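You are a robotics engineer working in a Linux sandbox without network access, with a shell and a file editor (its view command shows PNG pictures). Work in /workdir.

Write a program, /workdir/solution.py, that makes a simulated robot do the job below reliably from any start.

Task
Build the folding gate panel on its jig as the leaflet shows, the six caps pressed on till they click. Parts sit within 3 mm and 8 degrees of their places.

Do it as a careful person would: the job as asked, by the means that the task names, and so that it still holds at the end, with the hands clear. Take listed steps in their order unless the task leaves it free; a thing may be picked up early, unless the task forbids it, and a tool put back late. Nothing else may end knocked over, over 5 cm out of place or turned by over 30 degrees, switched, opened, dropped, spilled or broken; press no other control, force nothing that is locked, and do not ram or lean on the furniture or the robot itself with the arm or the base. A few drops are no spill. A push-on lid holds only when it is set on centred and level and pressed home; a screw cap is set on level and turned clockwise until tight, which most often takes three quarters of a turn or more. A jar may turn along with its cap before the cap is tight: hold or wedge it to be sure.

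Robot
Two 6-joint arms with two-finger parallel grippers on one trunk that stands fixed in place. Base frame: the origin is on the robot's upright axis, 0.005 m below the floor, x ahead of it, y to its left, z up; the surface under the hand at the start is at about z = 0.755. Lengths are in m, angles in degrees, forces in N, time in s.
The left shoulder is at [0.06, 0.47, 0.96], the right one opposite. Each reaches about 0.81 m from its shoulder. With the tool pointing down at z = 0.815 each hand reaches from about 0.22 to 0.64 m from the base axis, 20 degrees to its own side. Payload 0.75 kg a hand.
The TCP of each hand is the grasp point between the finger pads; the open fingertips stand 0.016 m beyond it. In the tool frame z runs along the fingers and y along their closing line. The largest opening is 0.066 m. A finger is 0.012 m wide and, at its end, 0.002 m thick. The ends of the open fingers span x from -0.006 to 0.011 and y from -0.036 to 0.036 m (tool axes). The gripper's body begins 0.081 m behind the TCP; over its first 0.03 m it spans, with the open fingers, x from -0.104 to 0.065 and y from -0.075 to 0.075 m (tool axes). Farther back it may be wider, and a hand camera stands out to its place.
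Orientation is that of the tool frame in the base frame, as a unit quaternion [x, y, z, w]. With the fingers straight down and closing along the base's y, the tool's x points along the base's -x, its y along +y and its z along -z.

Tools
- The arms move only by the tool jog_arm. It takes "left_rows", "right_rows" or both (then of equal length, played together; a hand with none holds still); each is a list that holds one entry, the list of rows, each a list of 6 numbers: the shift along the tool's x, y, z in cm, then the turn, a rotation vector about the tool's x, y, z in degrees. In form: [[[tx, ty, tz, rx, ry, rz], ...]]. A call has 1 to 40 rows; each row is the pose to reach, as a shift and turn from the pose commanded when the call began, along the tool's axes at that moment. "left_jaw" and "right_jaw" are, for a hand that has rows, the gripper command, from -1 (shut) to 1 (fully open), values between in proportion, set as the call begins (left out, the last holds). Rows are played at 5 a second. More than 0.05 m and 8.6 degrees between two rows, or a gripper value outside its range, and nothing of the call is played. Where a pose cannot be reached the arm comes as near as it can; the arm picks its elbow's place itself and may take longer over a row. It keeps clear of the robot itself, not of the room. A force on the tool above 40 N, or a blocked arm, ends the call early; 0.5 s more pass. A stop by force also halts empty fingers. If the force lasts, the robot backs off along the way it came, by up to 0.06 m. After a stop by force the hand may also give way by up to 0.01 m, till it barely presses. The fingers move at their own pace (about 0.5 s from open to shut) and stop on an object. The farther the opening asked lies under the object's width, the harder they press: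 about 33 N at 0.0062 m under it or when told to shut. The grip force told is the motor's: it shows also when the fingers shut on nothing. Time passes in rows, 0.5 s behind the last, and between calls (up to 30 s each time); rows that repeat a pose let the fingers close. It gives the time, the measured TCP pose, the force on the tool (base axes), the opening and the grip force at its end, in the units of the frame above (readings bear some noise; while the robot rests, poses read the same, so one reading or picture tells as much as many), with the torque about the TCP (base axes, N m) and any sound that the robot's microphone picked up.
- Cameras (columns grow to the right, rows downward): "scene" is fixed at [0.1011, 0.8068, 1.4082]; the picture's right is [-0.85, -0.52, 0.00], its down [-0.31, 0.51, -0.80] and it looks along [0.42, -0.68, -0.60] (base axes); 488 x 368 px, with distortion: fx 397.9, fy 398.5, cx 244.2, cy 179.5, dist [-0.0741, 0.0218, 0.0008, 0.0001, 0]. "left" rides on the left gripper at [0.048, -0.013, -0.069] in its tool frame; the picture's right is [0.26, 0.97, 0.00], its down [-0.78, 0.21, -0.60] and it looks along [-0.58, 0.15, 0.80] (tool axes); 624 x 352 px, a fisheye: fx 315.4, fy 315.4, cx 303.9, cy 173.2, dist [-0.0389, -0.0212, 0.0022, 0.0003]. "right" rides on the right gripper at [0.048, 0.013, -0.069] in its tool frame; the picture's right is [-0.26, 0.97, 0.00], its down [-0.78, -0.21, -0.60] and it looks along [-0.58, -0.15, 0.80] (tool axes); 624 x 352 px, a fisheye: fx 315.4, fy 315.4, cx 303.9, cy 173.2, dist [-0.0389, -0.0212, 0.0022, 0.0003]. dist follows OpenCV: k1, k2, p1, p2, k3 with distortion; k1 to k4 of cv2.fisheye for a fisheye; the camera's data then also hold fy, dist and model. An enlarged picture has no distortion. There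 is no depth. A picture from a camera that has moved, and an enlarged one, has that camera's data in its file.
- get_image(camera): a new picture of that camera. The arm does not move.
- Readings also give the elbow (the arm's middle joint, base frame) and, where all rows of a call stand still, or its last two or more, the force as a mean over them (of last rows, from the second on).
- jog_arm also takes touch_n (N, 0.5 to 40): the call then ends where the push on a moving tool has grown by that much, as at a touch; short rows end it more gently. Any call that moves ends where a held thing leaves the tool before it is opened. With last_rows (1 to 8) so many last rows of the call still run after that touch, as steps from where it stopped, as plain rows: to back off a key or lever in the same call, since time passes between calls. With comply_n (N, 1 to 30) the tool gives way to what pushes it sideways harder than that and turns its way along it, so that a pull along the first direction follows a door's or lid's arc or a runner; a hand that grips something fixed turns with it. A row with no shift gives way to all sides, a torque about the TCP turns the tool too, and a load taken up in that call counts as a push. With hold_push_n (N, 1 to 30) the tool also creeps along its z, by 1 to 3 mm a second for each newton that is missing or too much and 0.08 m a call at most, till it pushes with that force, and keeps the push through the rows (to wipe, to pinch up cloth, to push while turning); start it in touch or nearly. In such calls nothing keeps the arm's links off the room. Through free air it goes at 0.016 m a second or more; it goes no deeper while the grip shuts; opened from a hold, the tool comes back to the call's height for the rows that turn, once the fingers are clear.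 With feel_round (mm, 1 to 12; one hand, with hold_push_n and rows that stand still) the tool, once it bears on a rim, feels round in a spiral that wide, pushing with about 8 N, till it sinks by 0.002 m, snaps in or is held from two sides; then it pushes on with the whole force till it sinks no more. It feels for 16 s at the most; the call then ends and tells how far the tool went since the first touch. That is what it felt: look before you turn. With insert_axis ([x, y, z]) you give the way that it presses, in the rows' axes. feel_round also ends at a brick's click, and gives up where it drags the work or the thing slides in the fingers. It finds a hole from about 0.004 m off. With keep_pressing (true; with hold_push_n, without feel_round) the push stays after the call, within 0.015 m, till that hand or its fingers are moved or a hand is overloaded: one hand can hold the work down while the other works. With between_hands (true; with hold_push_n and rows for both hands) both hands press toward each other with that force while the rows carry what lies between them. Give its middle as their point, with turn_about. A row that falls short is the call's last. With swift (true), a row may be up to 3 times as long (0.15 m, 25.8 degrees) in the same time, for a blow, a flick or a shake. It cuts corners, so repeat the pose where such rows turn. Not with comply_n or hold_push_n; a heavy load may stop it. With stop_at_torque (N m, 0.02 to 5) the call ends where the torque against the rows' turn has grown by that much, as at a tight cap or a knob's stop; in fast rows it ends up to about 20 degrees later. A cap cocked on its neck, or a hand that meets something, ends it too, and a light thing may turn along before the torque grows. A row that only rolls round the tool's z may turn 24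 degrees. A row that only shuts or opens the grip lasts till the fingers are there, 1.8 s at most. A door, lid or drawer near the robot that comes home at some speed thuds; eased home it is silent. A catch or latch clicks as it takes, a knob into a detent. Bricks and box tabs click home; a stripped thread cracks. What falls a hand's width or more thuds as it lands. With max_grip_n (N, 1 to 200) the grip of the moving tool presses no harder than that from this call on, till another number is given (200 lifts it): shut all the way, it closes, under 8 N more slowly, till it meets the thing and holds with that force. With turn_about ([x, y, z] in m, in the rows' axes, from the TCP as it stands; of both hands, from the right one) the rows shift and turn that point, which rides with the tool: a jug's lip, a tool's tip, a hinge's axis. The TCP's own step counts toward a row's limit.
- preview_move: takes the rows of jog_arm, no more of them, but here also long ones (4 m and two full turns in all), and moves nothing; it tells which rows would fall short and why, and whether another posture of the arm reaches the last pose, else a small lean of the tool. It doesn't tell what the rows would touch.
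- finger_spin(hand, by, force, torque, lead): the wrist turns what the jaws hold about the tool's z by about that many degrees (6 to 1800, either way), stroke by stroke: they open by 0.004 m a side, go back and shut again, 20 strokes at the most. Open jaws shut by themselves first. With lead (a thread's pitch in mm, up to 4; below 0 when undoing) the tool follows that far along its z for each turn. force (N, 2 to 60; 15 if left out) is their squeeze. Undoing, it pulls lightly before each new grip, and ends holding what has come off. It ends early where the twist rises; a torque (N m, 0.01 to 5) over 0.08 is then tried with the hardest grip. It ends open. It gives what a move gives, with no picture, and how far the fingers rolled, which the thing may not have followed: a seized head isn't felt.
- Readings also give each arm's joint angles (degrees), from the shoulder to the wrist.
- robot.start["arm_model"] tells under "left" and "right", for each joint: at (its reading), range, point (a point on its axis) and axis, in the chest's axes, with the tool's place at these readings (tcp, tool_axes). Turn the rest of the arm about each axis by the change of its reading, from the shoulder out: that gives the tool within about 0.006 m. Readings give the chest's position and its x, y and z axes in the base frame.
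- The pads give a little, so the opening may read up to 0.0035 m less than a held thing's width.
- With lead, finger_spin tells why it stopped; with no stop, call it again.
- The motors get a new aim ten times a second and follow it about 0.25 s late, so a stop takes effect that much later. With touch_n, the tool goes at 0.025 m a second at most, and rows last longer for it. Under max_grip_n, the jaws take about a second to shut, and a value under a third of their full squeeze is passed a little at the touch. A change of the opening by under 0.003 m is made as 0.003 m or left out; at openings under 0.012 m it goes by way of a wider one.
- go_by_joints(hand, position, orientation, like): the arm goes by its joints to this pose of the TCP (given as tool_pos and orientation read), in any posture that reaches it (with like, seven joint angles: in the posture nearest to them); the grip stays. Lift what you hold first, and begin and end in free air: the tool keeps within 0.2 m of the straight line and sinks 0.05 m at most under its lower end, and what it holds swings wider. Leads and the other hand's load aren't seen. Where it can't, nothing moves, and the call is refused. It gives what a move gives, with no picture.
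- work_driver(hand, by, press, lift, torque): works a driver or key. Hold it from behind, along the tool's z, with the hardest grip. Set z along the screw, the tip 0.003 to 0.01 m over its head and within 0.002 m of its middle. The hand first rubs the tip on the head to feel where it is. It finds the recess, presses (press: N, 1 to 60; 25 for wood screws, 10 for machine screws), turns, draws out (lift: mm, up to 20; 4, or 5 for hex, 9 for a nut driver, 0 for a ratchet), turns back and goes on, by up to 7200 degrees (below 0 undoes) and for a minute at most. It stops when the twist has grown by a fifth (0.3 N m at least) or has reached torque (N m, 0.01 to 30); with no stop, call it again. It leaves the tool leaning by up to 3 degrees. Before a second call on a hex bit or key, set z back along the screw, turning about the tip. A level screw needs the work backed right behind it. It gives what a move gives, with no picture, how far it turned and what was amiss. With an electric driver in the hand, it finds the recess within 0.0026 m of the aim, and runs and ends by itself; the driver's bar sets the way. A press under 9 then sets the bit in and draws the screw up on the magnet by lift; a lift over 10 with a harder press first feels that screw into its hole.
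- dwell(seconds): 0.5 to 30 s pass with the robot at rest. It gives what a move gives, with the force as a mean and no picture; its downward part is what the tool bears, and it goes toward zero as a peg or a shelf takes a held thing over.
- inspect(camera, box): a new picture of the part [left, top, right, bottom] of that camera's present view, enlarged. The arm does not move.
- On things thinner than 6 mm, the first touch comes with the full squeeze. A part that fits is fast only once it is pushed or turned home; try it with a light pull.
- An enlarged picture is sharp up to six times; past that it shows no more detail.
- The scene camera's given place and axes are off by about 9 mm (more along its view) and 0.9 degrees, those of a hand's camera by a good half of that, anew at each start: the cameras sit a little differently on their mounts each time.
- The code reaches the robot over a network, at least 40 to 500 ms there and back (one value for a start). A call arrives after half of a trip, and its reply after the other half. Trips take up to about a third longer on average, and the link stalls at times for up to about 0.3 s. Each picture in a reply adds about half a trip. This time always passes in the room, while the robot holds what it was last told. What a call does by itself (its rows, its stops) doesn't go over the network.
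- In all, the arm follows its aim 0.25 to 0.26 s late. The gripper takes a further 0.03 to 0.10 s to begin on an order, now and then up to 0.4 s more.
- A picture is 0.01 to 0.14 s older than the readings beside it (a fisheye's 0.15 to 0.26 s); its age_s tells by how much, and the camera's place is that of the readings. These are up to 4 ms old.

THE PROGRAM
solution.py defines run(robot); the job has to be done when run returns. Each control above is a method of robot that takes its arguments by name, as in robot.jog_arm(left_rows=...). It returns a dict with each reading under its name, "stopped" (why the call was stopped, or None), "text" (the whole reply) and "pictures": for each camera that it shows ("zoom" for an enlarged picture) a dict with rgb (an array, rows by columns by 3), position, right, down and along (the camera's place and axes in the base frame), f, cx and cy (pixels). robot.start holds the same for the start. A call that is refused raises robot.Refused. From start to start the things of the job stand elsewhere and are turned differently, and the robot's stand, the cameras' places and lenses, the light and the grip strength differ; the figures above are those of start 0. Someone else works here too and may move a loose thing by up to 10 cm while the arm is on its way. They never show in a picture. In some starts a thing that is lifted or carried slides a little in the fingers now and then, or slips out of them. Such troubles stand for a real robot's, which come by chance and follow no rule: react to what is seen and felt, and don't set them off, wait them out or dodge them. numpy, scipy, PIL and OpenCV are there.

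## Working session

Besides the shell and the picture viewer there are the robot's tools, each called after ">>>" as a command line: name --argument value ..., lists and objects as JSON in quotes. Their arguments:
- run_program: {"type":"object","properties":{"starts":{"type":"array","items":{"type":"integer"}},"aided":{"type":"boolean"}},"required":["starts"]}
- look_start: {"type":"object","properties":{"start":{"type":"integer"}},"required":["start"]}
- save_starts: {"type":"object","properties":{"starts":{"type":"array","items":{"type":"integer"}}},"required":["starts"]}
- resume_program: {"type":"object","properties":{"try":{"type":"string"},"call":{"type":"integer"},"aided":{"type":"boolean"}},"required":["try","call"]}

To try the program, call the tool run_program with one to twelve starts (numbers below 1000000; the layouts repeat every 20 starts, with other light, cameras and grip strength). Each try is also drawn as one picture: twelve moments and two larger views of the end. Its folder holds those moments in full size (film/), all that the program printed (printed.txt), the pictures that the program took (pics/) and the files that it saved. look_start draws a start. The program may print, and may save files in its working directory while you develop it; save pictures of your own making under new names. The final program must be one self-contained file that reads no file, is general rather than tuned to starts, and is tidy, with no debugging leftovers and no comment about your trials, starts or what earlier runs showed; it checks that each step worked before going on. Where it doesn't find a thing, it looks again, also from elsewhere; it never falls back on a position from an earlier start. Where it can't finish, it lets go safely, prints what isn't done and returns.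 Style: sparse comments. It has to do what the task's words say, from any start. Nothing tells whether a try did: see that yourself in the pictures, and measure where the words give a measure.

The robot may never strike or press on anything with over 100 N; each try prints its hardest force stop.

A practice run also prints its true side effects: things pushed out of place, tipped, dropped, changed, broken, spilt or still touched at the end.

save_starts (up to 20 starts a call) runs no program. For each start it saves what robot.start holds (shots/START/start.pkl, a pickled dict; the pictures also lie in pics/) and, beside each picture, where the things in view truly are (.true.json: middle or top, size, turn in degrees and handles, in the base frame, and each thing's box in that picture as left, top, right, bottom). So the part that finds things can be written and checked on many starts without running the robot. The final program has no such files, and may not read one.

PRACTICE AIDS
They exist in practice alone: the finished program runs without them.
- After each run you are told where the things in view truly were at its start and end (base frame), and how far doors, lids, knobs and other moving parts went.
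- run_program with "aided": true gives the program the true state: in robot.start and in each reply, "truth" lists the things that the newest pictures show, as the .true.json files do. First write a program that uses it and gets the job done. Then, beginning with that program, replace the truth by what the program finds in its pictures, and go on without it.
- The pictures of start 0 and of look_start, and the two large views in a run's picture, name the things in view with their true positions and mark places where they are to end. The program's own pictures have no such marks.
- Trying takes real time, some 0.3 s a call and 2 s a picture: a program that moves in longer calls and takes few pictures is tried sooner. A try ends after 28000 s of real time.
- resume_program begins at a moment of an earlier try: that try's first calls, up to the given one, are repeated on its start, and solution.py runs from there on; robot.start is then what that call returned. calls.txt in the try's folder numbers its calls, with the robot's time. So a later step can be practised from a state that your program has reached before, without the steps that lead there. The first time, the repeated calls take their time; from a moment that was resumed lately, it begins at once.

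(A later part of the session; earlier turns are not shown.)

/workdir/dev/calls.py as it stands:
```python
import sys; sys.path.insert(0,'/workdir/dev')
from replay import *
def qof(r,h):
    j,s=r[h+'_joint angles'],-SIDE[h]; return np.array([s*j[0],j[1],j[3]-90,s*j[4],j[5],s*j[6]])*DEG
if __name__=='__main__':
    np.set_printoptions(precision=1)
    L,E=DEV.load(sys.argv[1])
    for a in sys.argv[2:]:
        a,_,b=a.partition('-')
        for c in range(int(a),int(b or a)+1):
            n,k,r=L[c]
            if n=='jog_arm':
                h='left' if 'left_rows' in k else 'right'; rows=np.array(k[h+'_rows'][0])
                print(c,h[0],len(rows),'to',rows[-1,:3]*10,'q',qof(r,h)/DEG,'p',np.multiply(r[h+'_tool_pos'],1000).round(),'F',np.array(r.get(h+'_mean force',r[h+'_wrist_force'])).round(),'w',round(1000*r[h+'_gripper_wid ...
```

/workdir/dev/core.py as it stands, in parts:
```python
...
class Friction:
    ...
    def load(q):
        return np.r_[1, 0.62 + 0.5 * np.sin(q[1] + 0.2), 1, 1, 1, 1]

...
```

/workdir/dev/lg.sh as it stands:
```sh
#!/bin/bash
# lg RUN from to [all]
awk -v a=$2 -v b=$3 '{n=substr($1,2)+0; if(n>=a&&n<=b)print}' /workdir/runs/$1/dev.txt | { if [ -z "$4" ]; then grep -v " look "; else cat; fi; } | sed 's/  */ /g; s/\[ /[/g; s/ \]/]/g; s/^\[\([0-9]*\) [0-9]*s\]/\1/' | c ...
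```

>>> run_program --starts '[20007,323,5001,442,5004,5010,5012,454,29,14,16,18]' --aided true

```text
start 20007: the program ran to its end; ended at 1561 s after 885 calls; force stops 0; side effects: none; picture: runs/041_start20007/film.png
truly, at the start (base frame, m): gate jig middle [0.667, -0.487, 0.77], turned -124.0 degrees; gate post middle [0.814, -0.217, 0.786], turned -118.0 degrees; gate post middle [0.836, -0.175, 0.786], turned -118.0 degrees; gate post middle [0.859, -0.133, 0.786], turned -118.0 degrees; riveted slat middle [0.511, -0.682, 0.786], turned -124.0 degrees; plain slat middle [0.534, -0.648, 0.783], turned -124.0 degrees; riveted slat middle [0.465, -0.749, 0.786], turned -124.0 degrees; plain slat middle [0.488, -0.715, 0.783], turned -124.0 degrees; brass spacer middle [0.706, -0.228, 0.782], turned -118.0 degrees; brass spacer middle [0.759, -0.256, 0.782], turned -118.0 degrees; brass spacer middle [0.812, -0.285, 0.782], turned -118.0 degrees; brass spacer middle [0.865, -0.313, 0.782], turned -118.0 degrees; press cap middle [0.347, -0.737, 0.777], turned -34.0 degrees; press cap middle [0.376, -0.636, 0.766], turned 85.0 degrees; press cap middle [0.394, -0.752, 0.777], turned -171.0 degrees; press cap middle [0.44, -0.813, 0.777], turned -14.0 degrees
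truly, at the end (base frame, m): gate jig middle [0.664, -0.485, 0.77], turned -124.0 degrees; gate post middle [0.732, -0.381, 0.789], turned -124.0 degrees; gate post middle [0.663, -0.485, 0.789], turned -124.0 degrees; gate post middle [0.595, -0.589, 0.789], turned -123.0 degrees; riveted slat middle [0.629, -0.537, 0.793], turned -160.0 degrees; plain slat middle [0.603, -0.652, 0.762], turned -121.0 degrees; riveted slat middle [0.697, -0.433, 0.793], turned 20.0 degrees; plain slat middle [0.697, -0.433, 0.794], turned 93.0 degrees; brass spacer middle [0.523, -0.542, 0.79], turned -168.0 degrees; brass spacer middle [0.803, -0.428, 0.79], turned -143.0 degrees; brass spacer middle [0.812, -0.285, 0.782], turned -118.0 degrees; brass spacer middle [0.865, -0.313, 0.782], turned -118.0 degrees; press cap middle [0.343, -0.739, 0.777], turned -35.0 degrees; press cap middle [0.376, -0.636, 0.766], turned 85.0 degrees; press cap middle [0.39, -0.755, 0.777], turned -172.0 degrees
Trying again: the plain slat slipped out.
Trying again: the post tray cannot be moved.
Trying again: the fingers do not get round the plain slat.
Trying again: no arm can bring a plain slat to its place.
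Trying again: the fingers do not get round the plain slat.
Trying again: no arm can bring a plain slat to its place.
Trying again: the fingers do not get round the plain slat.
Trying again: no arm can bring a plain slat to its place.
Trying again: the plain slat is not where it should be.
Giving up: a plain slat could not be fitted.
Not fitted: 1 x plain slat, 2 x spacer, 6 x cap
real 2057 s cpu 123 s

start 323: the program ran to its end; ended at 2070 s after 1029 calls; force stops 0; side effects: none; picture: runs/041_start323/film.png
truly, at the start (base frame, m): gate jig middle [0.628, -0.703, 0.77], turned -129.0 degrees; gate post middle [0.803, -0.446, 0.786], turned -147.0 degrees; gate post middle [0.843, -0.42, 0.786], turned -147.0 degrees; gate post middle [0.883, -0.394, 0.786], turned -147.0 degrees; riveted slat middle [0.455, -0.883, 0.786], turned -129.0 degrees; plain slat middle [0.481, -0.851, 0.783], turned -129.0 degrees; riveted slat middle [0.403, -0.946, 0.786], turned -129.0 degrees; plain slat middle [0.429, -0.914, 0.783], turned -129.0 degrees; brass spacer middle [0.703, -0.404, 0.782], turned -147.0 degrees; brass spacer middle [0.736, -0.454, 0.782], turned -147.0 degrees; brass spacer middle [0.769, -0.504, 0.782], turned -147.0 degrees; brass spacer middle [0.802, -0.555, 0.782], turned -147.0 degrees; press cap middle [0.287, -0.866, 0.766], turned -72.0 degrees; press cap middle [0.283, -0.912, 0.777], turned 34.0 degrees; press cap middle [0.378, -0.967, 0.777], turned 68.0 degrees; press cap middle [0.399, -0.995, 0.777], turned 145.0 degrees
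truly, at the end (base frame, m): gate jig middle [0.622, -0.696, 0.77], turned -129.0 degrees; gate post middle [0.701, -0.599, 0.789], turned -129.0 degrees; gate post middle [0.622, -0.696, 0.789], turned -129.0 degrees; gate post middle [0.543, -0.793, 0.789], turned -129.0 degrees; riveted slat middle [0.582, -0.744, 0.793], turned -165.0 degrees; plain slat middle [0.582, -0.744, 0.794], turned -93.0 degrees; riveted slat middle [0.661, -0.648, 0.793], turned -165.0 degrees; plain slat middle [0.661, -0.648, 0.794], turned -93.0 degrees; brass spacer middle [0.477, -0.739, 0.79], turned -174.0 degrees; brass spacer middle [0.766, -0.652, 0.79], turned 169.0 degrees; brass spacer middle [0.634, -0.545, 0.794], turned 180.0 degrees; press cap middle [0.767, -0.652, 0.803], turned -56.0 degrees; press cap middle [0.609, -0.846, 0.803], turned 99.0 degrees; press cap middle [0.635, -0.545, 0.803], turned 113.0 degrees; press cap middle [0.688, -0.75, 0.803], turned -179.0 degrees; press cap middle [0.556, -0.642, 0.803], turned -35.0 degrees
Trying again: the post does not lie as it should.
Trying again: the post tray cannot be moved.
The panel is built and all six caps have clicked.
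real 2957 s cpu 82 s

start 5001: the program ran to its end; ended at 1283 s after 765 calls; force stops 0; side effects: none; picture: runs/041_start5001/film.png
truly, at the start (base frame, m): gate jig middle [0.45, -0.649, 0.765], turned -146.0 degrees; gate post middle [0.732, -0.482, 0.781], turned -133.0 degrees; gate post middle [0.764, -0.447, 0.781], turned -133.0 degrees; gate post middle [0.797, -0.412, 0.781], turned -133.0 degrees; riveted slat middle [0.292, -0.852, 0.781], turned -137.0 degrees; plain slat middle [0.322, -0.825, 0.778], turned -137.0 degrees; riveted slat middle [0.232, -0.908, 0.781], turned -137.0 degrees; plain slat middle [0.262, -0.88, 0.778], turned -137.0 degrees; press cap middle [0.137, -0.809, 0.762], turned -103.0 degrees; press cap middle [0.109, -0.827, 0.762], turned -49.0 degrees; press cap middle [0.195, -0.918, 0.773], turned -177.0 degrees; press cap middle [0.205, -0.961, 0.773], turned -47.0 degrees; press cap middle [0.234, -0.992, 0.773], turned -47.0 degrees; gate slat board middle [0.255, -0.887, 0.765], turned -137.0 degrees
truly, at the end (base frame, m): gate jig middle [0.45, -0.649, 0.765], turned -146.0 degrees; gate post middle [0.554, -0.579, 0.784], turned -146.0 degrees; gate post middle [0.45, -0.649, 0.784], turned -146.0 degrees; gate post middle [0.347, -0.718, 0.784], turned 34.0 degrees; riveted slat middle [0.398, -0.684, 0.788], turned -2.0 degrees; plain slat middle [0.398, -0.684, 0.789], turned -110.0 degrees; riveted slat middle [0.502, -0.614, 0.788], turned -3.0 degrees; plain slat middle [0.502, -0.614, 0.789], turned 70.0 degrees; press cap middle [0.507, -0.509, 0.798], turned -107.0 degrees; press cap middle [0.601, -0.65, 0.798], turned 80.0 degrees; press cap middle [0.394,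 -0.789, 0.798], turned -118.0 degrees; press cap middle [0.497, -0.72, 0.798], turned 22.0 degrees; press cap middle [0.299, -0.648, 0.798], turned 3.0 degrees; press cap middle [0.403, -0.579, 0.798], turned 29.0 degrees
truly, parts that move: brown mailer left front ear turns from 90 (shut) to 0 (open) degrees: -0 at the start, -0 to -0 on the way, -0 at the end; brown mailer left inner wall turns from 90 (shut) to 0 (open) degrees: 0 at the start, 0 to 0 on the way, 0 at the end
Trying again: the post slipped out.
Trying again: the post is not where it should be.
Trying again: the post lies on its side.
The panel is built and all six caps have clicked.
real 1977 s cpu 64 s

start 442: the program ran to its end; ended at 1211 s after 695 calls; force stops 0; side effects: none; picture: runs/041_start442/film.png
truly, at the start (base frame, m): gate jig middle [0.461, -0.717, 0.77], turned 123.0 degrees; gate post middle [0.702, -0.536, 0.786], turned -142.0 degrees; gate post middle [0.74, -0.507, 0.786], turned -142.0 degrees; gate post middle [0.778, -0.477, 0.786], turned -142.0 degrees; riveted slat middle [0.253, -0.884, 0.786], turned -150.0 degrees; plain slat middle [0.289, -0.864, 0.783], turned -150.0 degrees; riveted slat middle [0.182, -0.924, 0.786], turned -150.0 degrees; plain slat middle [0.217, -0.904, 0.783], turned -150.0 degrees; brass spacer middle [0.6, -0.503, 0.782], turned -142.0 degrees; brass spacer middle [0.637, -0.55, 0.782], turned -142.0 degrees; brass spacer middle [0.674, -0.597, 0.782], turned -142.0 degrees; brass spacer middle [0.711, -0.644, 0.782], turned -142.0 degrees; press cap middle [0.081, -0.861, 0.777], turned -60.0 degrees; press cap middle [0.112, -0.887, 0.777], turned -120.0 degrees; press cap middle [0.123,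 -0.934, 0.777], turned -60.0 degrees; press cap middle [0.143, -0.97, 0.777], turned -60.0 degrees
truly, at the end (base frame, m): gate jig middle [0.461, -0.717, 0.77], turned 123.0 degrees; gate post middle [0.529, -0.822, 0.789], turned -58.0 degrees; gate post middle [0.461, -0.717, 0.789], turned -57.0 degrees; gate post middle [0.394, -0.612, 0.789], turned -58.0 degrees; riveted slat middle [0.495, -0.77, 0.793], turned 86.0 degrees; plain slat middle [0.494, -0.77, 0.794], turned -21.0 degrees; riveted slat middle [0.428, -0.665, 0.793], turned -94.0 degrees; plain slat middle [0.428, -0.664, 0.794], turned -21.0 degrees; brass spacer middle [0.466, -0.566, 0.79], turned -175.0 degrees; brass spacer middle [0.322, -0.657, 0.794], turned 148.0 degrees; press cap middle [0.533, -0.672, 0.803], turned 39.0 degrees; press cap middle [0.601, -0.777, 0.803], turned -20.0 degrees; press cap middle [0.322, -0.657, 0.803], turned -71.0 degrees; press cap middle [0.466, -0.566, 0.803], turned -12.0 degrees
The panel is built and all six caps have clicked.
real 1885 s cpu 56 s

start 5004: the program ran to its end; ended at 1562 s after 951 calls; force stops 0; side effects: none; picture: runs/041_start5004/film.png
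truly, at the start (base frame, m): gate jig middle [0.396, -0.21, 0.752], turned -179.0 degrees; gate post middle [0.484, 0.092, 0.768], turned -117.0 degrees; gate post middle [0.506, 0.135, 0.768], turned -117.0 degrees; gate post middle [0.527, 0.178, 0.768], turned -117.0 degrees; riveted slat middle [0.375, -0.443, 0.767], turned -99.0 degrees; plain slat middle [0.381, -0.403, 0.764], turned -99.0 degrees; riveted slat middle [0.362, -0.524, 0.767], turned -99.0 degrees; plain slat middle [0.369, -0.484, 0.764], turned -99.0 degrees; brass spacer middle [0.377, 0.079, 0.763], turned -117.0 degrees; brass spacer middle [0.431, 0.052, 0.763], turned -117.0 degrees; brass spacer middle [0.484, 0.025, 0.763], turned -117.0 degrees; brass spacer middle [0.538, -0.002, 0.763], turned -117.0 degrees; press cap middle [0.255, -0.573, 0.759], turned 45.0 degrees; press cap middle [0.292, -0.57, 0.759], turned -9.0 degrees; press cap middle [0.327, -0.593, 0.759], turned -53.0 degrees; press cap middle [0.375, -0.583, 0.759], turned -9.0 degrees
truly, at the end (base frame, m): gate jig middle [0.397, -0.21, 0.752], turned -179.0 degrees; gate post middle [0.396, -0.209, 0.771], turned 1.0 degrees; gate post middle [0.271, -0.211, 0.771], turned 1.0 degrees; gate post middle [0.522, -0.208, 0.771], turned 1.0 degrees; riveted slat middle [0.459, -0.209, 0.774], turned -36.0 degrees; plain slat middle [0.459, -0.208, 0.775], turned -143.0 degrees; riveted slat middle [0.333, -0.21, 0.774], turned -35.0 degrees; plain slat middle [0.333, -0.21, 0.775], turned 37.0 degrees; brass spacer middle [0.523, -0.293, 0.771], turned -137.0 degrees; brass spacer middle [0.27, -0.126, 0.771], turned 164.0 degrees; brass spacer middle [0.272, -0.296, 0.775], turned 95.0 degrees; brass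 spacer middle [0.521, -0.123, 0.775], turned -98.0 degrees; press cap middle [0.27, -0.126, 0.786], turned 53.0 degrees; press cap middle [0.395, -0.124, 0.784], turned -15.0 degrees; press cap middle [0.523, -0.293, 0.784], turned 67.0 degrees; press cap middle [0.521, -0.123, 0.784], turned 76.0 degrees
Trying again: the post does not lie as it should.
Trying again: the post slipped out.
The panel is built and all six caps have clicked.
real 2264 s cpu 118 s

start 5010: the program ran to its end; ended at 1229 s after 769 calls; force stops 0; side effects: none; picture: runs/041_start5010/film.png
truly, at the start (base frame, m): gate jig middle [0.504, -0.777, 0.769], turned -131.0 degrees; gate post middle [0.711, -0.534, 0.785], turned -150.0 degrees; gate post middle [0.753, -0.51, 0.785], turned -150.0 degrees; gate post middle [0.794, -0.486, 0.785], turned -150.0 degrees; riveted slat middle [0.326, -0.953, 0.785], turned -131.0 degrees; plain slat middle [0.353, -0.922, 0.782], turned -131.0 degrees; riveted slat middle [0.272, -1.015, 0.785], turned -131.0 degrees; plain slat middle [0.299, -0.984, 0.782], turned -131.0 degrees; brass spacer middle [0.614, -0.486, 0.781], turned -150.0 degrees; brass spacer middle [0.644, -0.538, 0.781], turned -150.0 degrees; brass spacer middle [0.674, -0.59, 0.781], turned -150.0 degrees; brass spacer middle [0.704, -0.642, 0.781], turned -150.0 degrees; press cap middle [0.179, -0.911, 0.766], turned 52.0 degrees; press cap middle [0.188, -1.016, 0.777], turned -41.0 degrees; press cap middle [0.263, -1.106, 0.777], turned 168.0 degrees; press cap middle [0.224, -1.051, 0.777], turned -13.0 degrees
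truly, at the end (base frame, m): gate jig middle [0.504, -0.777, 0.769], turned -131.0 degrees; gate post middle [0.585, -0.683, 0.788], turned -131.0 degrees; gate post middle [0.504, -0.777, 0.788], turned -131.0 degrees; gate post middle [0.423, -0.872, 0.788], turned -131.0 degrees; riveted slat middle [0.463, -0.825, 0.792], turned -167.0 degrees; plain slat middle [0.463, -0.825, 0.793], turned -95.0 degrees; riveted slat middle [0.545, -0.73, 0.792], turned -167.0 degrees; plain slat middle [0.545, -0.73, 0.793], turned -94.0 degrees; brass spacer middle [0.65, -0.739, 0.789], turned 130.0 degrees; brass spacer middle [0.358, -0.817, 0.789], turned -150.0 degrees; brass spacer middle [0.487, -0.928, 0.793], turned 180.0 degrees; brass spacer middle [0.521, -0.627, 0.793], turned 179.0 degrees; press cap middle [0.65, -0.739, 0.802], turned 82.0 degrees; press cap middle [0.487, -0.928, 0.802], turned -1.0 degrees; press cap middle [0.439, -0.722, 0.802], turned 179.0 degrees; press cap middle [0.521, -0.627, 0.802], turned 68.0 degrees
The panel is built and all six caps have clicked.
real 2028 s cpu 71 s

start 5012: the program ran to its end; ended at 1046 s after 657 calls; force stops 0; side effects: none; picture: runs/041_start5012/film.png
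truly, at the start (base frame, m): gate jig middle [0.458, -0.756, 0.77], turned -48.0 degrees; gate post middle [0.668, -0.577, 0.786], turned -136.0 degrees; gate post middle [0.702, -0.544, 0.786], turned -136.0 degrees; gate post middle [0.737, -0.51, 0.786], turned -136.0 degrees; riveted slat middle [0.301, -0.929, 0.785], turned -140.0 degrees; plain slat middle [0.333, -0.902, 0.782], turned -140.0 degrees; riveted slat middle [0.238, -0.981, 0.785], turned -140.0 degrees; plain slat middle [0.27, -0.955, 0.782], turned -140.0 degrees; brass spacer middle [0.562, -0.554, 0.781], turned -136.0 degrees; brass spacer middle [0.604, -0.597, 0.781], turned -136.0 degrees; brass spacer middle [0.645, -0.64, 0.781], turned -136.0 degrees; brass spacer middle [0.687, -0.684, 0.781], turned -136.0 degrees; press cap middle [0.109, -0.946, 0.777], turned -157.0 degrees; press cap middle [0.175, -0.965, 0.777], turned -126.0 degrees; press cap middle [0.169, -1.016, 0.777], turned -113.0 degrees; press cap middle [0.216, -0.998, 0.777], turned -49.0 degrees
truly, at the end (base frame, m): gate jig middle [0.458, -0.756, 0.77], turned -48.0 degrees; gate post middle [0.541, -0.849, 0.789], turned -48.0 degrees; gate post middle [0.459, -0.756, 0.789], turned 132.0 degrees; gate post middle [0.375, -0.663, 0.789], turned 132.0 degrees; riveted slat middle [0.417, -0.709, 0.792], turned -85.0 degrees; plain slat middle [0.417, -0.709, 0.793], turned -12.0 degrees; riveted slat middle [0.5, -0.803, 0.792], turned -84.0 degrees; plain slat middle [0.5, -0.803, 0.793], turned 168.0 degrees; press cap middle [0.478, -0.906, 0.803], turned -89.0 degrees; press cap middle [0.605, -0.793, 0.803], turned -47.0 degrees; press cap middle [0.522, -0.7, 0.803], turned -54.0 degrees;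 press cap middle [0.395, -0.813, 0.803], turned -18.0 degrees; press cap middle [0.312, -0.719, 0.803], turned -24.0 degrees; press cap middle [0.439, -0.606, 0.803], turned 30.0 degrees
The panel is built and all six caps have clicked.
real 1567 s cpu 38 s

start 454: the program ran to its end; ended at 1180 s after 765 calls; force stops 0; side effects: none; picture: runs/041_start454/film.png
truly, at the start (base frame, m): gate jig middle [0.541, -0.628, 0.769], turned -138.0 degrees; gate post middle [0.735, -0.403, 0.785], turned -124.0 degrees; gate post middle [0.761, -0.363, 0.785], turned -124.0 degrees; gate post middle [0.788, -0.323, 0.785], turned -124.0 degrees; riveted slat middle [0.327, -0.776, 0.784], turned -132.0 degrees; plain slat middle [0.355, -0.745, 0.781], turned -132.0 degrees; riveted slat middle [0.272, -0.836, 0.784], turned -132.0 degrees; plain slat middle [0.3, -0.806, 0.781], turned -132.0 degrees; brass spacer middle [0.627, -0.402, 0.78], turned -124.0 degrees; brass spacer middle [0.676, -0.436, 0.78], turned -124.0 degrees; brass spacer middle [0.726, -0.469, 0.78], turned -124.0 degrees; brass spacer middle [0.776, -0.502, 0.78], turned -124.0 degrees; press cap middle [0.157, -0.808, 0.776], turned -42.0 degrees; press cap middle [0.187, -0.827, 0.776], turned 17.0 degrees; press cap middle [0.219, -0.864, 0.776], turned -42.0 degrees; press cap middle [0.25, -0.892, 0.776], turned -42.0 degrees
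truly, at the end (base frame, m): gate jig middle [0.541, -0.628, 0.769], turned -138.0 degrees; gate post middle [0.634, -0.544, 0.788], turned -138.0 degrees; gate post middle [0.541, -0.628, 0.788], turned -138.0 degrees; gate post middle [0.448, -0.712, 0.788], turned 42.0 degrees; riveted slat middle [0.588, -0.586, 0.791], turned 6.0 degrees; plain slat middle [0.495, -0.67, 0.792], turned -102.0 degrees; riveted slat middle [0.495, -0.67, 0.791], turned -174.0 degrees; plain slat middle [0.588, -0.586, 0.792], turned -102.0 degrees; brass spacer middle [0.578, -0.481, 0.792], turned 165.0 degrees; press cap middle [0.577, -0.481, 0.801], turned 118.0 degrees; press cap middle [0.598, -0.691, 0.801], turned 128.0 degrees; press cap middle [0.505, -0.775, 0.801], turned 8.0 degrees; press cap middle [0.691, -0.607, 0.801], turned 59.0 degrees; press cap middle [0.484, -0.565, 0.801], turned -52.0 degrees; press cap middle [0.391, -0.648, 0.801], turned 8.0 degrees
The panel is built and all six caps have clicked.
real 1872 s cpu 55 s

start 29: the program ran to its end; ended at 1620 s after 967 calls; force stops 0; side effects: none; picture: runs/041_start29/film.png
truly, at the start (base frame, m): gate jig middle [0.568, -0.631, 0.769], turned -136.0 degrees; gate post middle [0.749, -0.38, 0.785], turned -148.0 degrees; gate post middle [0.789, -0.355, 0.785], turned -148.0 degrees; gate post middle [0.83, -0.329, 0.785], turned -148.0 degrees; riveted slat middle [0.375, -0.789, 0.785], turned -136.0 degrees; plain slat middle [0.404, -0.76, 0.782], turned -136.0 degrees; riveted slat middle [0.316, -0.846, 0.785], turned -136.0 degrees; plain slat middle [0.345, -0.817, 0.782], turned -136.0 degrees; brass spacer middle [0.65, -0.337, 0.781], turned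 -148.0 degrees; brass spacer middle [0.682, -0.387, 0.781], turned -148.0 degrees; brass spacer middle [0.714, -0.438, 0.781], turned -148.0 degrees; brass spacer middle [0.746, -0.489, 0.781], turned -148.0 degrees; press cap middle [0.203, -0.809, 0.776], turned -46.0 degrees; press cap middle [0.286, -0.686, 0.765], turned -144.0 degrees; press cap middle [0.261, -0.869, 0.776], turned -46.0 degrees; press cap middle [0.29, -0.9, 0.776], turned -46.0 degrees
truly, at the end (base frame, m): gate jig middle [0.568, -0.631, 0.769], turned -136.0 degrees; gate post middle [0.658, -0.544, 0.788], turned 44.0 degrees; gate post middle [0.568, -0.631, 0.788], turned -136.0 degrees; gate post middle [0.478, -0.718, 0.788], turned -136.0 degrees; riveted slat middle [0.613, -0.587, 0.792], turned 8.0 degrees; plain slat middle [0.523, -0.674, 0.793], turned 80.0 degrees; riveted slat middle [0.523, -0.674, 0.792], turned 8.0 degrees; plain slat middle [0.613, -0.587, 0.793], turned -100.0 degrees; brass spacer middle [0.42, -0.657, 0.789], turned 144.0 degrees; brass spacer middle [0.537, -0.779, 0.793], turned -176.0 degrees; press cap middle [0.599, -0.483, 0.802], turned 94.0 degrees; press cap middle [0.419, -0.657, 0.802], turned -157.0 degrees; press cap middle [0.537, -0.779, 0.802], turned 4.0 degrees; press cap middle [0.717, -0.605, 0.802], turned 55.0 degrees; press cap middle [0.627, -0.692, 0.802], turned 10.0 degrees; press cap middle [0.509, -0.569, 0.802], turned 23.0 degrees
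Trying again: the post does not lie as it should.
The panel is built and all six caps have clicked.
real 2776 s cpu 88 s

start 14: the program ran to its end; ended at 1637 s after 842 calls; force stops 0; side effects: none; picture: runs/041_start14/film.png
truly, at the start (base frame, m): gate jig middle [0.474, -0.094, 0.755], turned -93.0 degrees; gate post middle [0.452, 0.203, 0.771], turned -79.0 degrees; gate post middle [0.443, 0.25, 0.771], turned -79.0 degrees; gate post middle [0.433, 0.297, 0.771], turned -79.0 degrees; riveted slat middle [0.428, -0.349, 0.771], turned -87.0 degrees; plain slat middle [0.426, -0.308, 0.768], turned -87.0 degrees; riveted slat middle [0.432, -0.431, 0.771], turned -87.0 degrees; plain slat middle [0.43, -0.39, 0.768], turned -87.0 degrees; brass spacer middle [0.375, 0.127, 0.767], turned -79.0 degrees; brass spacer middle [0.434, 0.138, 0.767], turned -79.0 degrees; brass spacer middle [0.493, 0.15, 0.767], turned -79.0 degrees; brass spacer middle [0.552, 0.162, 0.767], turned -79.0 degrees; press cap middle [0.33, -0.492, 0.762], turned 3.0 degrees; press cap middle [0.365, -0.484, 0.762], turned 62.0 degrees; press cap middle [0.414, -0.488, 0.762], turned 3.0 degrees; press cap middle [0.456, -0.486, 0.762], turned 3.0 degrees
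truly, at the end (base frame, m): gate jig middle [0.474, -0.094, 0.755], turned -93.0 degrees; gate post middle [0.475, -0.094, 0.774], turned 87.0 degrees; gate post middle [0.48, 0.031, 0.774], turned 87.0 degrees; gate post middle [0.468, -0.218, 0.774], turned 87.0 degrees; riveted slat middle [0.477, -0.031, 0.778], turned -129.0 degrees; plain slat middle [0.471, -0.156, 0.779], turned 123.0 degrees; riveted slat middle [0.471, -0.156, 0.778], turned -129.0 degrees; plain slat middle [0.478, -0.031, 0.779], turned 124.0 degrees; brass spacer middle [0.383, -0.214, 0.775], turned -176.0 degrees; brass spacer middle [0.553, -0.223, 0.779], turned -120.0 degrees; brass spacer middle [0.396, 0.035, 0.779], turned -89.0 degrees; press cap middle [0.56, -0.098, 0.788], turned 162.0 degrees; press cap middle [0.553, -0.223, 0.788], turned 139.0 degrees; press cap middle [0.395, 0.035, 0.788], turned 12.0 degrees; press cap middle [0.565, 0.026, 0.788], turned 127.0 degrees; press cap middle [0.39, -0.089, 0.788], turned 27.0 degrees
Trying again: the plain slat slipped out.
The panel is built and all six caps have clicked.
real 2571 s cpu 109 s

start 16: the program ran to its end; ended at 1360 s after 803 calls; force stops 0; side effects: none; picture: runs/041_start16/film.png
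truly, at the start (base frame, m): gate jig middle [0.453, 0.03, 0.762], turned -81.0 degrees; gate post middle [0.38, 0.321, 0.778], turned -82.0 degrees; gate post middle [0.374, 0.368, 0.778], turned -82.0 degrees; gate post middle [0.367, 0.416, 0.778], turned -82.0 degrees; riveted slat middle [0.472, -0.219, 0.778], turned -81.0 degrees; plain slat middle [0.465, -0.179, 0.775], turned -81.0 degrees; riveted slat middle [0.484, -0.3, 0.778], turned -81.0 degrees; plain slat middle [0.478, -0.26, 0.775], turned -81.0 degrees; brass spacer middle [0.299, 0.249, 0.774], turned -82.0 degrees; brass spacer middle [0.358, 0.257, 0.774], turned -82.0 degrees; brass spacer middle [0.418, 0.265, 0.774], turned -82.0 degrees; brass spacer middle [0.477, 0.274, 0.774], turned -82.0 degrees; press cap middle [0.389, -0.372, 0.77], turned 9.0 degrees; press cap middle [0.428, -0.344, 0.77], turned -166.0 degrees; press cap middle [0.472, -0.359, 0.77], turned 9.0 degrees; press cap middle [0.508, -0.332, 0.77], turned 55.0 degrees
truly, at the end (base frame, m): gate jig middle [0.454, 0.03, 0.762], turned -81.0 degrees; gate post middle [0.454, 0.03, 0.781], turned 99.0 degrees; gate post middle [0.434, 0.154, 0.781], turned -81.0 degrees; gate post middle [0.472, -0.094, 0.781], turned -81.0 degrees; riveted slat middle [0.463, -0.031, 0.785], turned 62.0 degrees; plain slat middle [0.463, -0.031, 0.786], turned 135.0 degrees; riveted slat middle [0.444, 0.093, 0.785], turned -118.0 degrees; plain slat middle [0.444, 0.092, 0.786], turned 135.0 degrees; brass spacer middle [0.35, 0.141, 0.786], turned -82.0 degrees; brass spacer middle [0.389, -0.107, 0.782], turned -30.0 degrees; brass spacer middle [0.518, 0.167, 0.782], turned -112.0 degrees; press cap middle [0.35, 0.141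, 0.795], turned -21.0 degrees; press cap middle [0.556, -0.081, 0.795], turned 154.0 degrees; press cap middle [0.538, 0.044, 0.795], turned 94.0 degrees; press cap middle [0.37, 0.017, 0.795], turned 84.0 degrees; press cap middle [0.518, 0.167, 0.795], turned 118.0 degrees
Trying again: the post slipped out.
The panel is built and all six caps have clicked.
real 2113 s cpu 91 s

start 18: the program ran to its end; ended at 1306 s after 783 calls; force stops 0; side effects: none; picture: runs/041_start18/film.png
truly, at the start (base frame, m): gate jig middle [0.463, -0.025, 0.766], turned -87.0 degrees; gate post middle [0.467, 0.302, 0.782], turned -74.0 degrees; gate post middle [0.454, 0.348, 0.782], turned -74.0 degrees; gate post middle [0.441, 0.394, 0.782], turned -74.0 degrees; riveted slat middle [0.458, -0.275, 0.782], turned -87.0 degrees; plain slat middle [0.455, -0.234, 0.779], turned -87.0 degrees; riveted slat middle [0.463, -0.357, 0.782], turned -87.0 degrees; plain slat middle [0.46, -0.316, 0.779], turned -87.0 degrees; brass spacer middle [0.398, 0.219, 0.778], turned -74.0 degrees; press cap middle [0.346, -0.435, 0.774], turned -7.0 degrees; press cap middle [0.403, -0.416, 0.774], turned 3.0 degrees; press cap middle [0.445, -0.414, 0.774], turned 3.0 degrees; press cap middle [0.487, -0.411, 0.774], turned 3.0 degrees; press cap middle [0.537, -0.399, 0.774], turned 8.0 degrees; press cap middle [0.571, -0.406, 0.774], turned 3.0 degrees; gate slat board middle [0.461, -0.326, 0.766], turned -87.0 degrees
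truly, at the end (base frame, m): gate jig middle [0.463, -0.025, 0.766], turned -87.0 degrees; gate post middle [0.464, -0.025, 0.785], turned -87.0 degrees; gate post middle [0.456, 0.099, 0.785], turned 93.0 degrees; gate post middle [0.471, -0.149, 0.785], turned -87.0 degrees; riveted slat middle [0.467, -0.088, 0.789], turned 57.0 degrees; plain slat middle [0.467, -0.088, 0.79], turned 130.0 degrees; riveted slat middle [0.46, 0.037, 0.789], turned -123.0 degrees; plain slat middle [0.46, 0.037, 0.79], turned 130.0 degrees; brass spacer middle [0.386, -0.155, 0.786], turned -28.0 degrees; brass spacer middle [0.556, -0.144, 0.79], turned -132.0 degrees; press cap middle [0.371, 0.094, 0.799], turned -23.0 degrees; press cap middle [0.386, -0.154, 0.799], turned 33.0 degrees; gate slat board middle [0.461, -0.326, 0.766], turned -87.0 degrees; gate post board middle [0.463, 0.317, 0.767], turned -74.0 degrees
Trying again: the cap is not where it should be.
The panel is built and all six caps have clicked.
real 2082 s cpu 92 s
```

```bash
cd /workdir; rm -rf /tmp/src_041; cp -r src /tmp/src_041; dev/lg.sh 041_start5004 600 2000 | grep "PLAN\|TROUBLE\|DONE\|PRESS\|STOPPED" | tail -90; python - <<'EOF'
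import sys; sys.path.insert(0,'/workdir/dev')
from replay import *
L,E=DEV.load('041_start5004')
for i,(n,k,r) in enumerate(L):
    if isinstance(r,dict) and r.get('heard'): print(i,n,r['heard'])
EOF
```

```text
629 DONE plain slat ((-1, 1), (0, -1))
629 PLAN spacer right tilt 27 off 3 cost 6.93 
661 DONE spacer ((-1, -1),)
667 PLAN spacer right tilt 35 off 4 cost 7.02 
704 DONE spacer ((1, 1),)
704 PLAN cap right tilt 27 off 3 cost 6.1 
738 PRESS [-0.99 -0.21 -0.5] [-0.87 -1.15 2.1]
739 PRESS [-1.19 -0.38 -1.15] [-6.49 -7.6 9.19]
740 PRESS [-1.1 -0.43 -1.44] [5.27 5. 13.61]
741 PRESS [-1.15 -0.44 -1.6] [6.29 6.64 16.63]
742 PRESS [-1.24 -0.42 -1.7] [-0.54 -1.27 20.04]
743 PRESS [-1.9 -0.39 -5.04] [-1.55 -2.76 21.57]
749 DONE cap ((1, 1),)
749 PLAN press right tilt 20 cost 0.4
756 PRESS [-0.39 0.02 -0.91] [-6.15 -4.75 13.45]
757 PRESS [-1.71 0.49 -1.76] [0.12 1.35 18.94]
758 PRESS [-1.25 0.15 -2.25] [5.44 5.76 24.12]
760 PLAN cap right tilt 27 off 3 cost 6.11 
794 PRESS [0.28 -0.05 -0.12] [-5.63 -3.2 14.05]
795 PRESS [0.01 -0.14 -1.18] [1.53 0.64 16.41]
799 DONE cap ((-1, -1),)
799 PLAN cap right tilt 27 off 3 cost 6.1 
829 PRESS [0.71 0.34 -0.22] [-2.61 -0.83 10.02]
830 PRESS [0.72 0.34 -0.49] [-2.55 -1.44 14.74]
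831 PRESS [0.69 0.41 -1.57] [0.58 0.27 17.64]
835 DONE cap ((1, -1),)
835 PLAN cap right tilt 27 off 3 cost 6.1 
869 PRESS [0.42 0.3 -0.15] [-7.12 -5.26 10.56]
870 PRESS [0. -0.22 -0.4] [-4.45 -3.07 15.54]
871 PRESS [0.13 -0.03 -1.5] [4. 3.43 19.09]
875 DONE cap ((0, 1),)
875 PLAN cap right tilt 27 off 3 cost 6.14 
904 PRESS [0.25 0.45 -0.14] [-3.72 -4.3 11.62]
905 PRESS [0.46 0.49 -0.36] [-0.28 -0.76 15.98]
906 PRESS [0.54 0.08 -0.71] [0.53 0.6 19.28]
907 PRESS [0.21 -0.17 -2.41] [-1.04 1.07 20.6]
908 PRESS [0.07 -0.33 -3.15] [2.6 2.64 24.06]
909 PRESS [0.07 -0.34 -3.23] [3.25 3.84 27.69]
910 PRESS [0.27 -0.18 -3.34] [-1.62 -1.01 32.48]
914 DONE cap ((-1, 1),)
914 PLAN cap right tilt 45 off 1 cost 11.38 
943 PRESS [0.46 0.15 -0.09] [0.28 -0.14 8.83]
944 PRESS [0.14 -0.11 -0.34] [-0.13 0.38 8.99]
945 PRESS [0.2 0.05 -0.69] [-0.73 0.32 15.07]
946 PRESS [-0.16 -0.35 -1.77] [1.32 0.43 17.76]
950 DONE cap ((0, -1),)
758 jog_arm snap
795 jog_arm snap
831 jog_arm snap
871 jog_arm snap
912 jog_arm snap
946 jog_arm snap
```

```bash
cd /workdir && dev/lg.sh 041_start5004 893 914; python dev/calls.py 041_start5004 908-914 | cut -c1-200; python - <<'EOF'
import sys,glob,os; sys.path.insert(0,'/workdir/dev')
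from replay import *
L,E=DEV.load('041_start5004')
print(L[912][2]['text'][:1500])
last=None
for i,(n,k,r) in enumerate(L):
    if i>890 and isinstance(r,dict) and r.get('truth'):
        for t in r['truth']:
            if 'cap' in t['name'] and abs(t['centre'][0]-.27)<.01 and abs(t['centre'][1]+.126)<.01:
                s=(t['centre'],t.get('tilt'))
                if s!=last: print(i,s); last=s
EOF
```

```text
893 load 0.97 0.94/116 w 14.4 [0.09 0.01 0.71 -0.12 0.04 0.]
893 guides [-124.67 0.17]
896 load 0.96 0.90/83 w 14.4 [0.01 -0.02 0.08 -0.17 0.01 0.]
897 SETTLED [0.09 0.47 -0.93] play 0.00
898 DOWN 9.5 [0.1 0.51 0.5] push 0.0
899 DOWN 7.2 [-0.07 0.32 0.25] push 0.72
900 DOWN 2.5 [0.39 0.63 0.59] push 0.26
902 retry 0.83 0.73 0.84 0.8 1 [0. 0.03 -0.18]
902 load 0.83 0.73/109 w 14.4 [0.05 0. -0.04 0.05 0. -0.]
902 SEEN [0.4 0.58 -5.84]
903 DOWN 1.0 [0.39 0.77 0.81] push 2.74
904 PRESS [0.25 0.45 -0.14] [-3.72 -4.3 11.62]
905 PRESS [0.46 0.49 -0.36] [-0.28 -0.76 15.98]
906 PRESS [0.54 0.08 -0.71] [0.53 0.6 19.28]
907 PRESS [0.21 -0.17 -2.41] [-1.04 1.07 20.6]
908 PRESS [0.07 -0.33 -3.15] [2.6 2.64 24.06]
909 PRESS [0.07 -0.34 -3.23] [3.25 3.84 27.69]
910 PRESS [0.27 -0.18 -3.34] [-1.62 -1.01 32.48]
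912 SOUND heard snap
914 DONE cap ((-1, 1),)
914 PLAN cap right tilt 45 off 1 cost 11.38 
908 r 6 to [-0.9 -2.6  3.5] q [44.7 31.2 14.9 33.8 55.1 54. ] p [ 277. -127.  793.] F [ 3.  3. 24.] w 14 []
909 r 6 to [-2.2 -0.6  1.8] q [44.7 31.2 14.9 33.8 55.1 54. ] p [ 277. -127.  793.] F [ 3.  4. 28.] w 14 []
910 r 6 to [-2.   0.2  1.5] q [44.7 31.2 14.9 33.8 55.  53.9] p [ 277. -127.  793.] F [-2. -1. 32.] w 14 []
911 r 10 to [ 13.   16.5 -21.6] q [44.7 31.2 14.8 33.8 55.1 54.2] p [ 278. -126.  793.] F [-3. -3.  4.] w 14 []
912 r 4 to [0. 0. 0.] q [44.7 31.2 14.8 33.9 55.  54.2] p [ 278. -126.  793.] F [-3. -3.  3.] w 28 []
913 r 11 to [ 25.2   4.2 -48. ] q [44.7 25.8 13.6 31.7 61.1 58.4] p [ 277. -126.  838.] F [-0.  1. -8.] w 28 []
914 r 3 to [0. 0. 0.] q [44.5 25.8 13.6 31.9 61.1 57.9] p [ 278. -126.  838.] F [ 1.  2. -7.] w 50 []
time_s: 1499.0
left_tool_pos: [0.3185, 0.4387, 1.0809]
left_orientation: [0.92, -0.381, 0.081, -0.032]
left_wrist_force: [6.7, -1.1, 2.3]
left_mean force: [6.28, -1.49, 2.67]
left_ft_torque: [-0.1, -0.19, 0.04]
left_gripper_width: 0.0657
left_grip_force: 0.1
left_joint angles: [7.8, -25.1, 0.0, 111.2, -1.2, 84.0, 142.9]
left_elbow: [-0.0131, 0.4801, 1.2569]
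right_tool_pos: [0.2781, -0.1261, 0.7933]
right_orientation: [0.268, 0.933, 0.074, -0.228]
right_wrist_force: [-3.0, -2.7, 2.8]
right_mean force: [-2.78, -2.84, 2.59]
right_ft_torque: [-0.05, 0.22, 0.09]
right_gripper_width: 0.0281
right_grip_force: 0.0
right_joint angles: [44.7, 31.2, 0.0, 104.8, 33.9, 55.0, 54.2]
right_elbow: [0.2071, -0.3251, 1.1859]
right joints allow a turn about the tool's z of: [120.0, -230.0]
chest position: [0.0, -0.0001, 0.96]
chest axes: [[1.0, 0.0, 0.0], [0.0, 1.0, 0.0], [0.0, 0.0, 1.0]]
heard: snap
894 ([0.269, -0.128, 0.801], 1)
897 ([0.27, -0.126, 0.795], 0)
898 ([0.27, -0.126, 0.794], 0)
899 ([0.27, -0.126, 0.791], 1)
900 ([0.271, -0.126, 0.787], 1)
903 ([0.271, -0.126, 0.786], 1)
905 ([0.271, -0.126, 0.785], 1)
907 ([0.271, -0.126, 0.785], 0)
911 ([0.271, -0.126, 0.786], 0)
912 ([0.27, -0.127, 0.786], 0)
948 ([0.27, -0.126, 0.786], 0)
```

```bash
cd /workdir && cat > dev/snaps.py <<'EOF'
import sys,glob,os,re,collections; sys.path.insert(0,'/workdir/dev')
from replay import *
C=collections.Counter()
for d in sorted(sum([glob.glob('/workdir/runs/%s*'%p) for p in sys.argv[1:]],[])):
    run=os.path.basename(d)
    if not os.path.exists(d+'/log.pkl'): continue
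    try: L,E=DEV.load(run)
    except Exception as e: continue
    lines=collections.defaultdict(list)
    for l in open(d+'/dev.txt'):
        m=re.match(r'\[(\d+) \d+s\] +(.*)',l)
        if m: lines[int(m[1])].append(m[2])
    J=[t for t in L[0][2].get('truth',[]) if 'jig' in t['name']]
    if not J: continue
    for i,(n,k,r) in enumerate(L):
        if isinstance(r,dict) and r.get('heard') and ('snap' in r['heard'] or 'click' in r['heard']):
            h='left' if 'left_rows' in k else 'right'
            tag=[x for x in lines[i] if x.startswith(('PRESS','DOWN'))]
            kind=tag[0].split()[0] if tag else 'unload' if any(x.startswith('PRESS') for x in lines[i-1]) else 'other'
            p=np.array(r[h+'_tool_pos']); z=[]
            for j in range(i,len(L)):
                for t in L[j][2].get('truth') or []:
                    if 'cap' in t['name'] and norm((np.array(t['centre'])-p)[:2])<.02: z.append(round(1000*(t['centre'][2]-J[0]['centre'][2])))
            C[kind,r['heard'],z[-1] if z else None]+=1
            if kind!='PRESS' or z and z[-1]>33: print(run,i,kind,r['heard'],z[:1],z[-1:],tag)
print(C)
EOF
python dev/snaps.py 030 031 032 033 035 040 041 2>&1 | cut -c1-200
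```

```text
032_start117 775 DOWN snap [] [] ['DOWN 2.5 [0.6  1.84 2.58] push 6.68']
041_start5004 912 other snap [34] [34] []
Counter({('PRESS', 'snap', 33): 170, ('PRESS', 'snap', None): 111, ('PRESS', 'snap', 32): 77, ('DOWN', 'snap', None): 1, ('other', 'snap', 34): 1})
```

```bash
cd /workdir && dev/lg.sh 032_start117 762 782; python dev/calls.py 032_start117 772-780 | cut -c1-200; python - <<'EOF'
import sys,glob,os; sys.path.insert(0,'/workdir/dev')
from replay import *
L,E=DEV.load('032_start117')
print(len(L), sorted(os.listdir('/workdir/runs/032_start117/fit'))[-14:])
EOF
```

```text
763 retry 0.52 0.47 0.78 0.72 0 [-0.18 -0.2 -0.58]
763 load 0.78 0.72/65 w 14.5 [-0.19 -0.22 -0.58 -0.09 0.05 -0.03]
763 SEEN [0.81 2.03 -2.54]
767 load 0.90 0.77/105 w 14.5 [0.08 0.1 -0.21 -0.44 0.02 0.01]
772 SETTLED [-0.04 0.01 0.43] play 0.10
773 DOWN 7.5 [0.09 1.01 3.81] push 2.64
774 DOWN 2.5 [0.81 2.14 3.56] push 4.68
775 SOUND heard snap
775 DOWN 2.5 [0.6 1.84 2.58] push 6.68
778 DONE cap ((1, 1),)
778 PLAN cap right tilt 27 off 3 cost 6.1 
781 part 0.99 0.96/95 w 50.5 [-0.61 -1.19 0. 0. 0. 0.]
772 r 7 to [-7.4 -3.   4.9] q [ 50.7  47.8 -22.   27.9  44.2 122.6] p [395.  41. 814.] F [-1. -1.  3.] w 14 ['glide']
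773 r 6 to [-2.2 -0.9  5.9] q [ 50.7  47.9 -22.   28.2  43.9 122.4] p [395.  42. 813.] F [-5. -5.  7.] w 14 []
774 r 6 to [-5.6 -1.7  8. ] q [ 50.7  48.5 -21.8  28.9  42.8 121.5] p [395.  43. 808.] F [1. 0. 9.] w 14 []
775 r 5 to [-4.   0.9  1. ] q [ 50.6  48.4 -21.4  29.4  42.4 121. ] p [395.  43. 806.] F [ 3.  3. 12.] w 14 []
776 r 4 to [-0. -0.  0.] q [ 50.6  48.8 -21.1  29.4  42.2 120.7] p [394.  41. 801.] F [1. 1. 8.] w 27 []
777 r 12 to [ 46.1   6.7 -65. ] q [ 50.6  44.1 -22.4  26.3  46.9 124.8] p [397.  41. 851.] F [ 2.  2. -7.] w 28 []
778 r 3 to [0. 0. 0.] q [ 50.6  44.1 -22.4  26.1  47.  124.8] p [397.  41. 851.] F [ 1.  2. -7.] w 50 []
779 r 40 to [-457.3   94.4 -261.9] q [ 11.1  24.4  12.4 -35.5  53.5 -78.8] p [ 505. -478.  853.] F [0. 0. 4.] w 50 []
935 ['0849.jpg', '0861.jpg', '0864.jpg', '0867.jpg', '0878.jpg', '0882.jpg', '0885.jpg', '0899.jpg', '0904.jpg', '0907.jpg', '0913.jpg', '0917.jpg', '0920.jpg', '0926.jpg']
```

```bash
cd /workdir && dev/lg.sh 032_start117 735 762 | grep -v "retry"; python - <<'EOF'
import sys,glob,os; sys.path.insert(0,'/workdir/dev')
from replay import *
L,E=DEV.load('032_start117')
print([t for t in L[0][2]['truth'] if 'jig' in t['name']][0]['centre'])
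last={}
for i,(n,k,r) in enumerate(L):
    if i>730 and isinstance(r,dict) and r.get('truth'):
        for t in r['truth']:
            if abs(t['centre'][0]-.395)<.04 and abs(t['centre'][1]-.043)<.04:
                s=(t['centre'],t.get('tilt'))
                if s!=last.get(t['name']): print(i,t['name'],s); last[t['name']]=s
EOF
```

```text
737 load 1.00 0.99/113 w 14.6 [-0. -0.21 0.31 -0.2 0.07 -0.]
741 load 0.69 0.66/94 w 14.6 [1.86 1.97 11.58 -1.23 -0.27 0.19]
741 guides [125.29 -0.69]
744 load 0.89 0.83/93 w 14.6 [-1.03 -1.43 -4.83 -0.66 0.06 0.]
745 SETTLED [0. 0.03 -0.23] play 0.00
746 DOWN 7.5 [-0.15 -0.16 0.07] push 0.06
747 DOWN 2.5 [0.29 1.12 4.27] push 2.93
748 DOWN 2.5 [1.1 2.95 4.04] push 5.82
750 load 0.46 0.33/59 w 14.5 [-0. 0. 0. -0. -0. -0.]
750 SEEN [0.88 2.46 -2.25]
754 load 0.90 0.81/105 w 14.5 [-0.02 -0.28 -0.3 -0.66 0.01 0.02]
758 SETTLED [0.38 0.63 0.75] play 0.13
759 DOWN 7.5 [0.66 0.33 1.] push 1.98
760 DOWN 2.5 [0.56 1.04 4.03] push 3.03
761 DOWN 2.5 [1.13 2.09 3.97] push 5.03
[0.476, -0.08, 0.768]
731 brass spacer ([0.396, 0.049, 0.791], 0)
748 brass spacer ([0.397, 0.05, 0.792], 0)
751 brass spacer ([0.397, 0.05, 0.791], 0)
759 brass spacer ([0.396, 0.049, 0.791], 0)
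761 brass spacer ([0.397, 0.05, 0.791], 0)
774 brass spacer ([0.398, 0.05, 0.791], 0)
```

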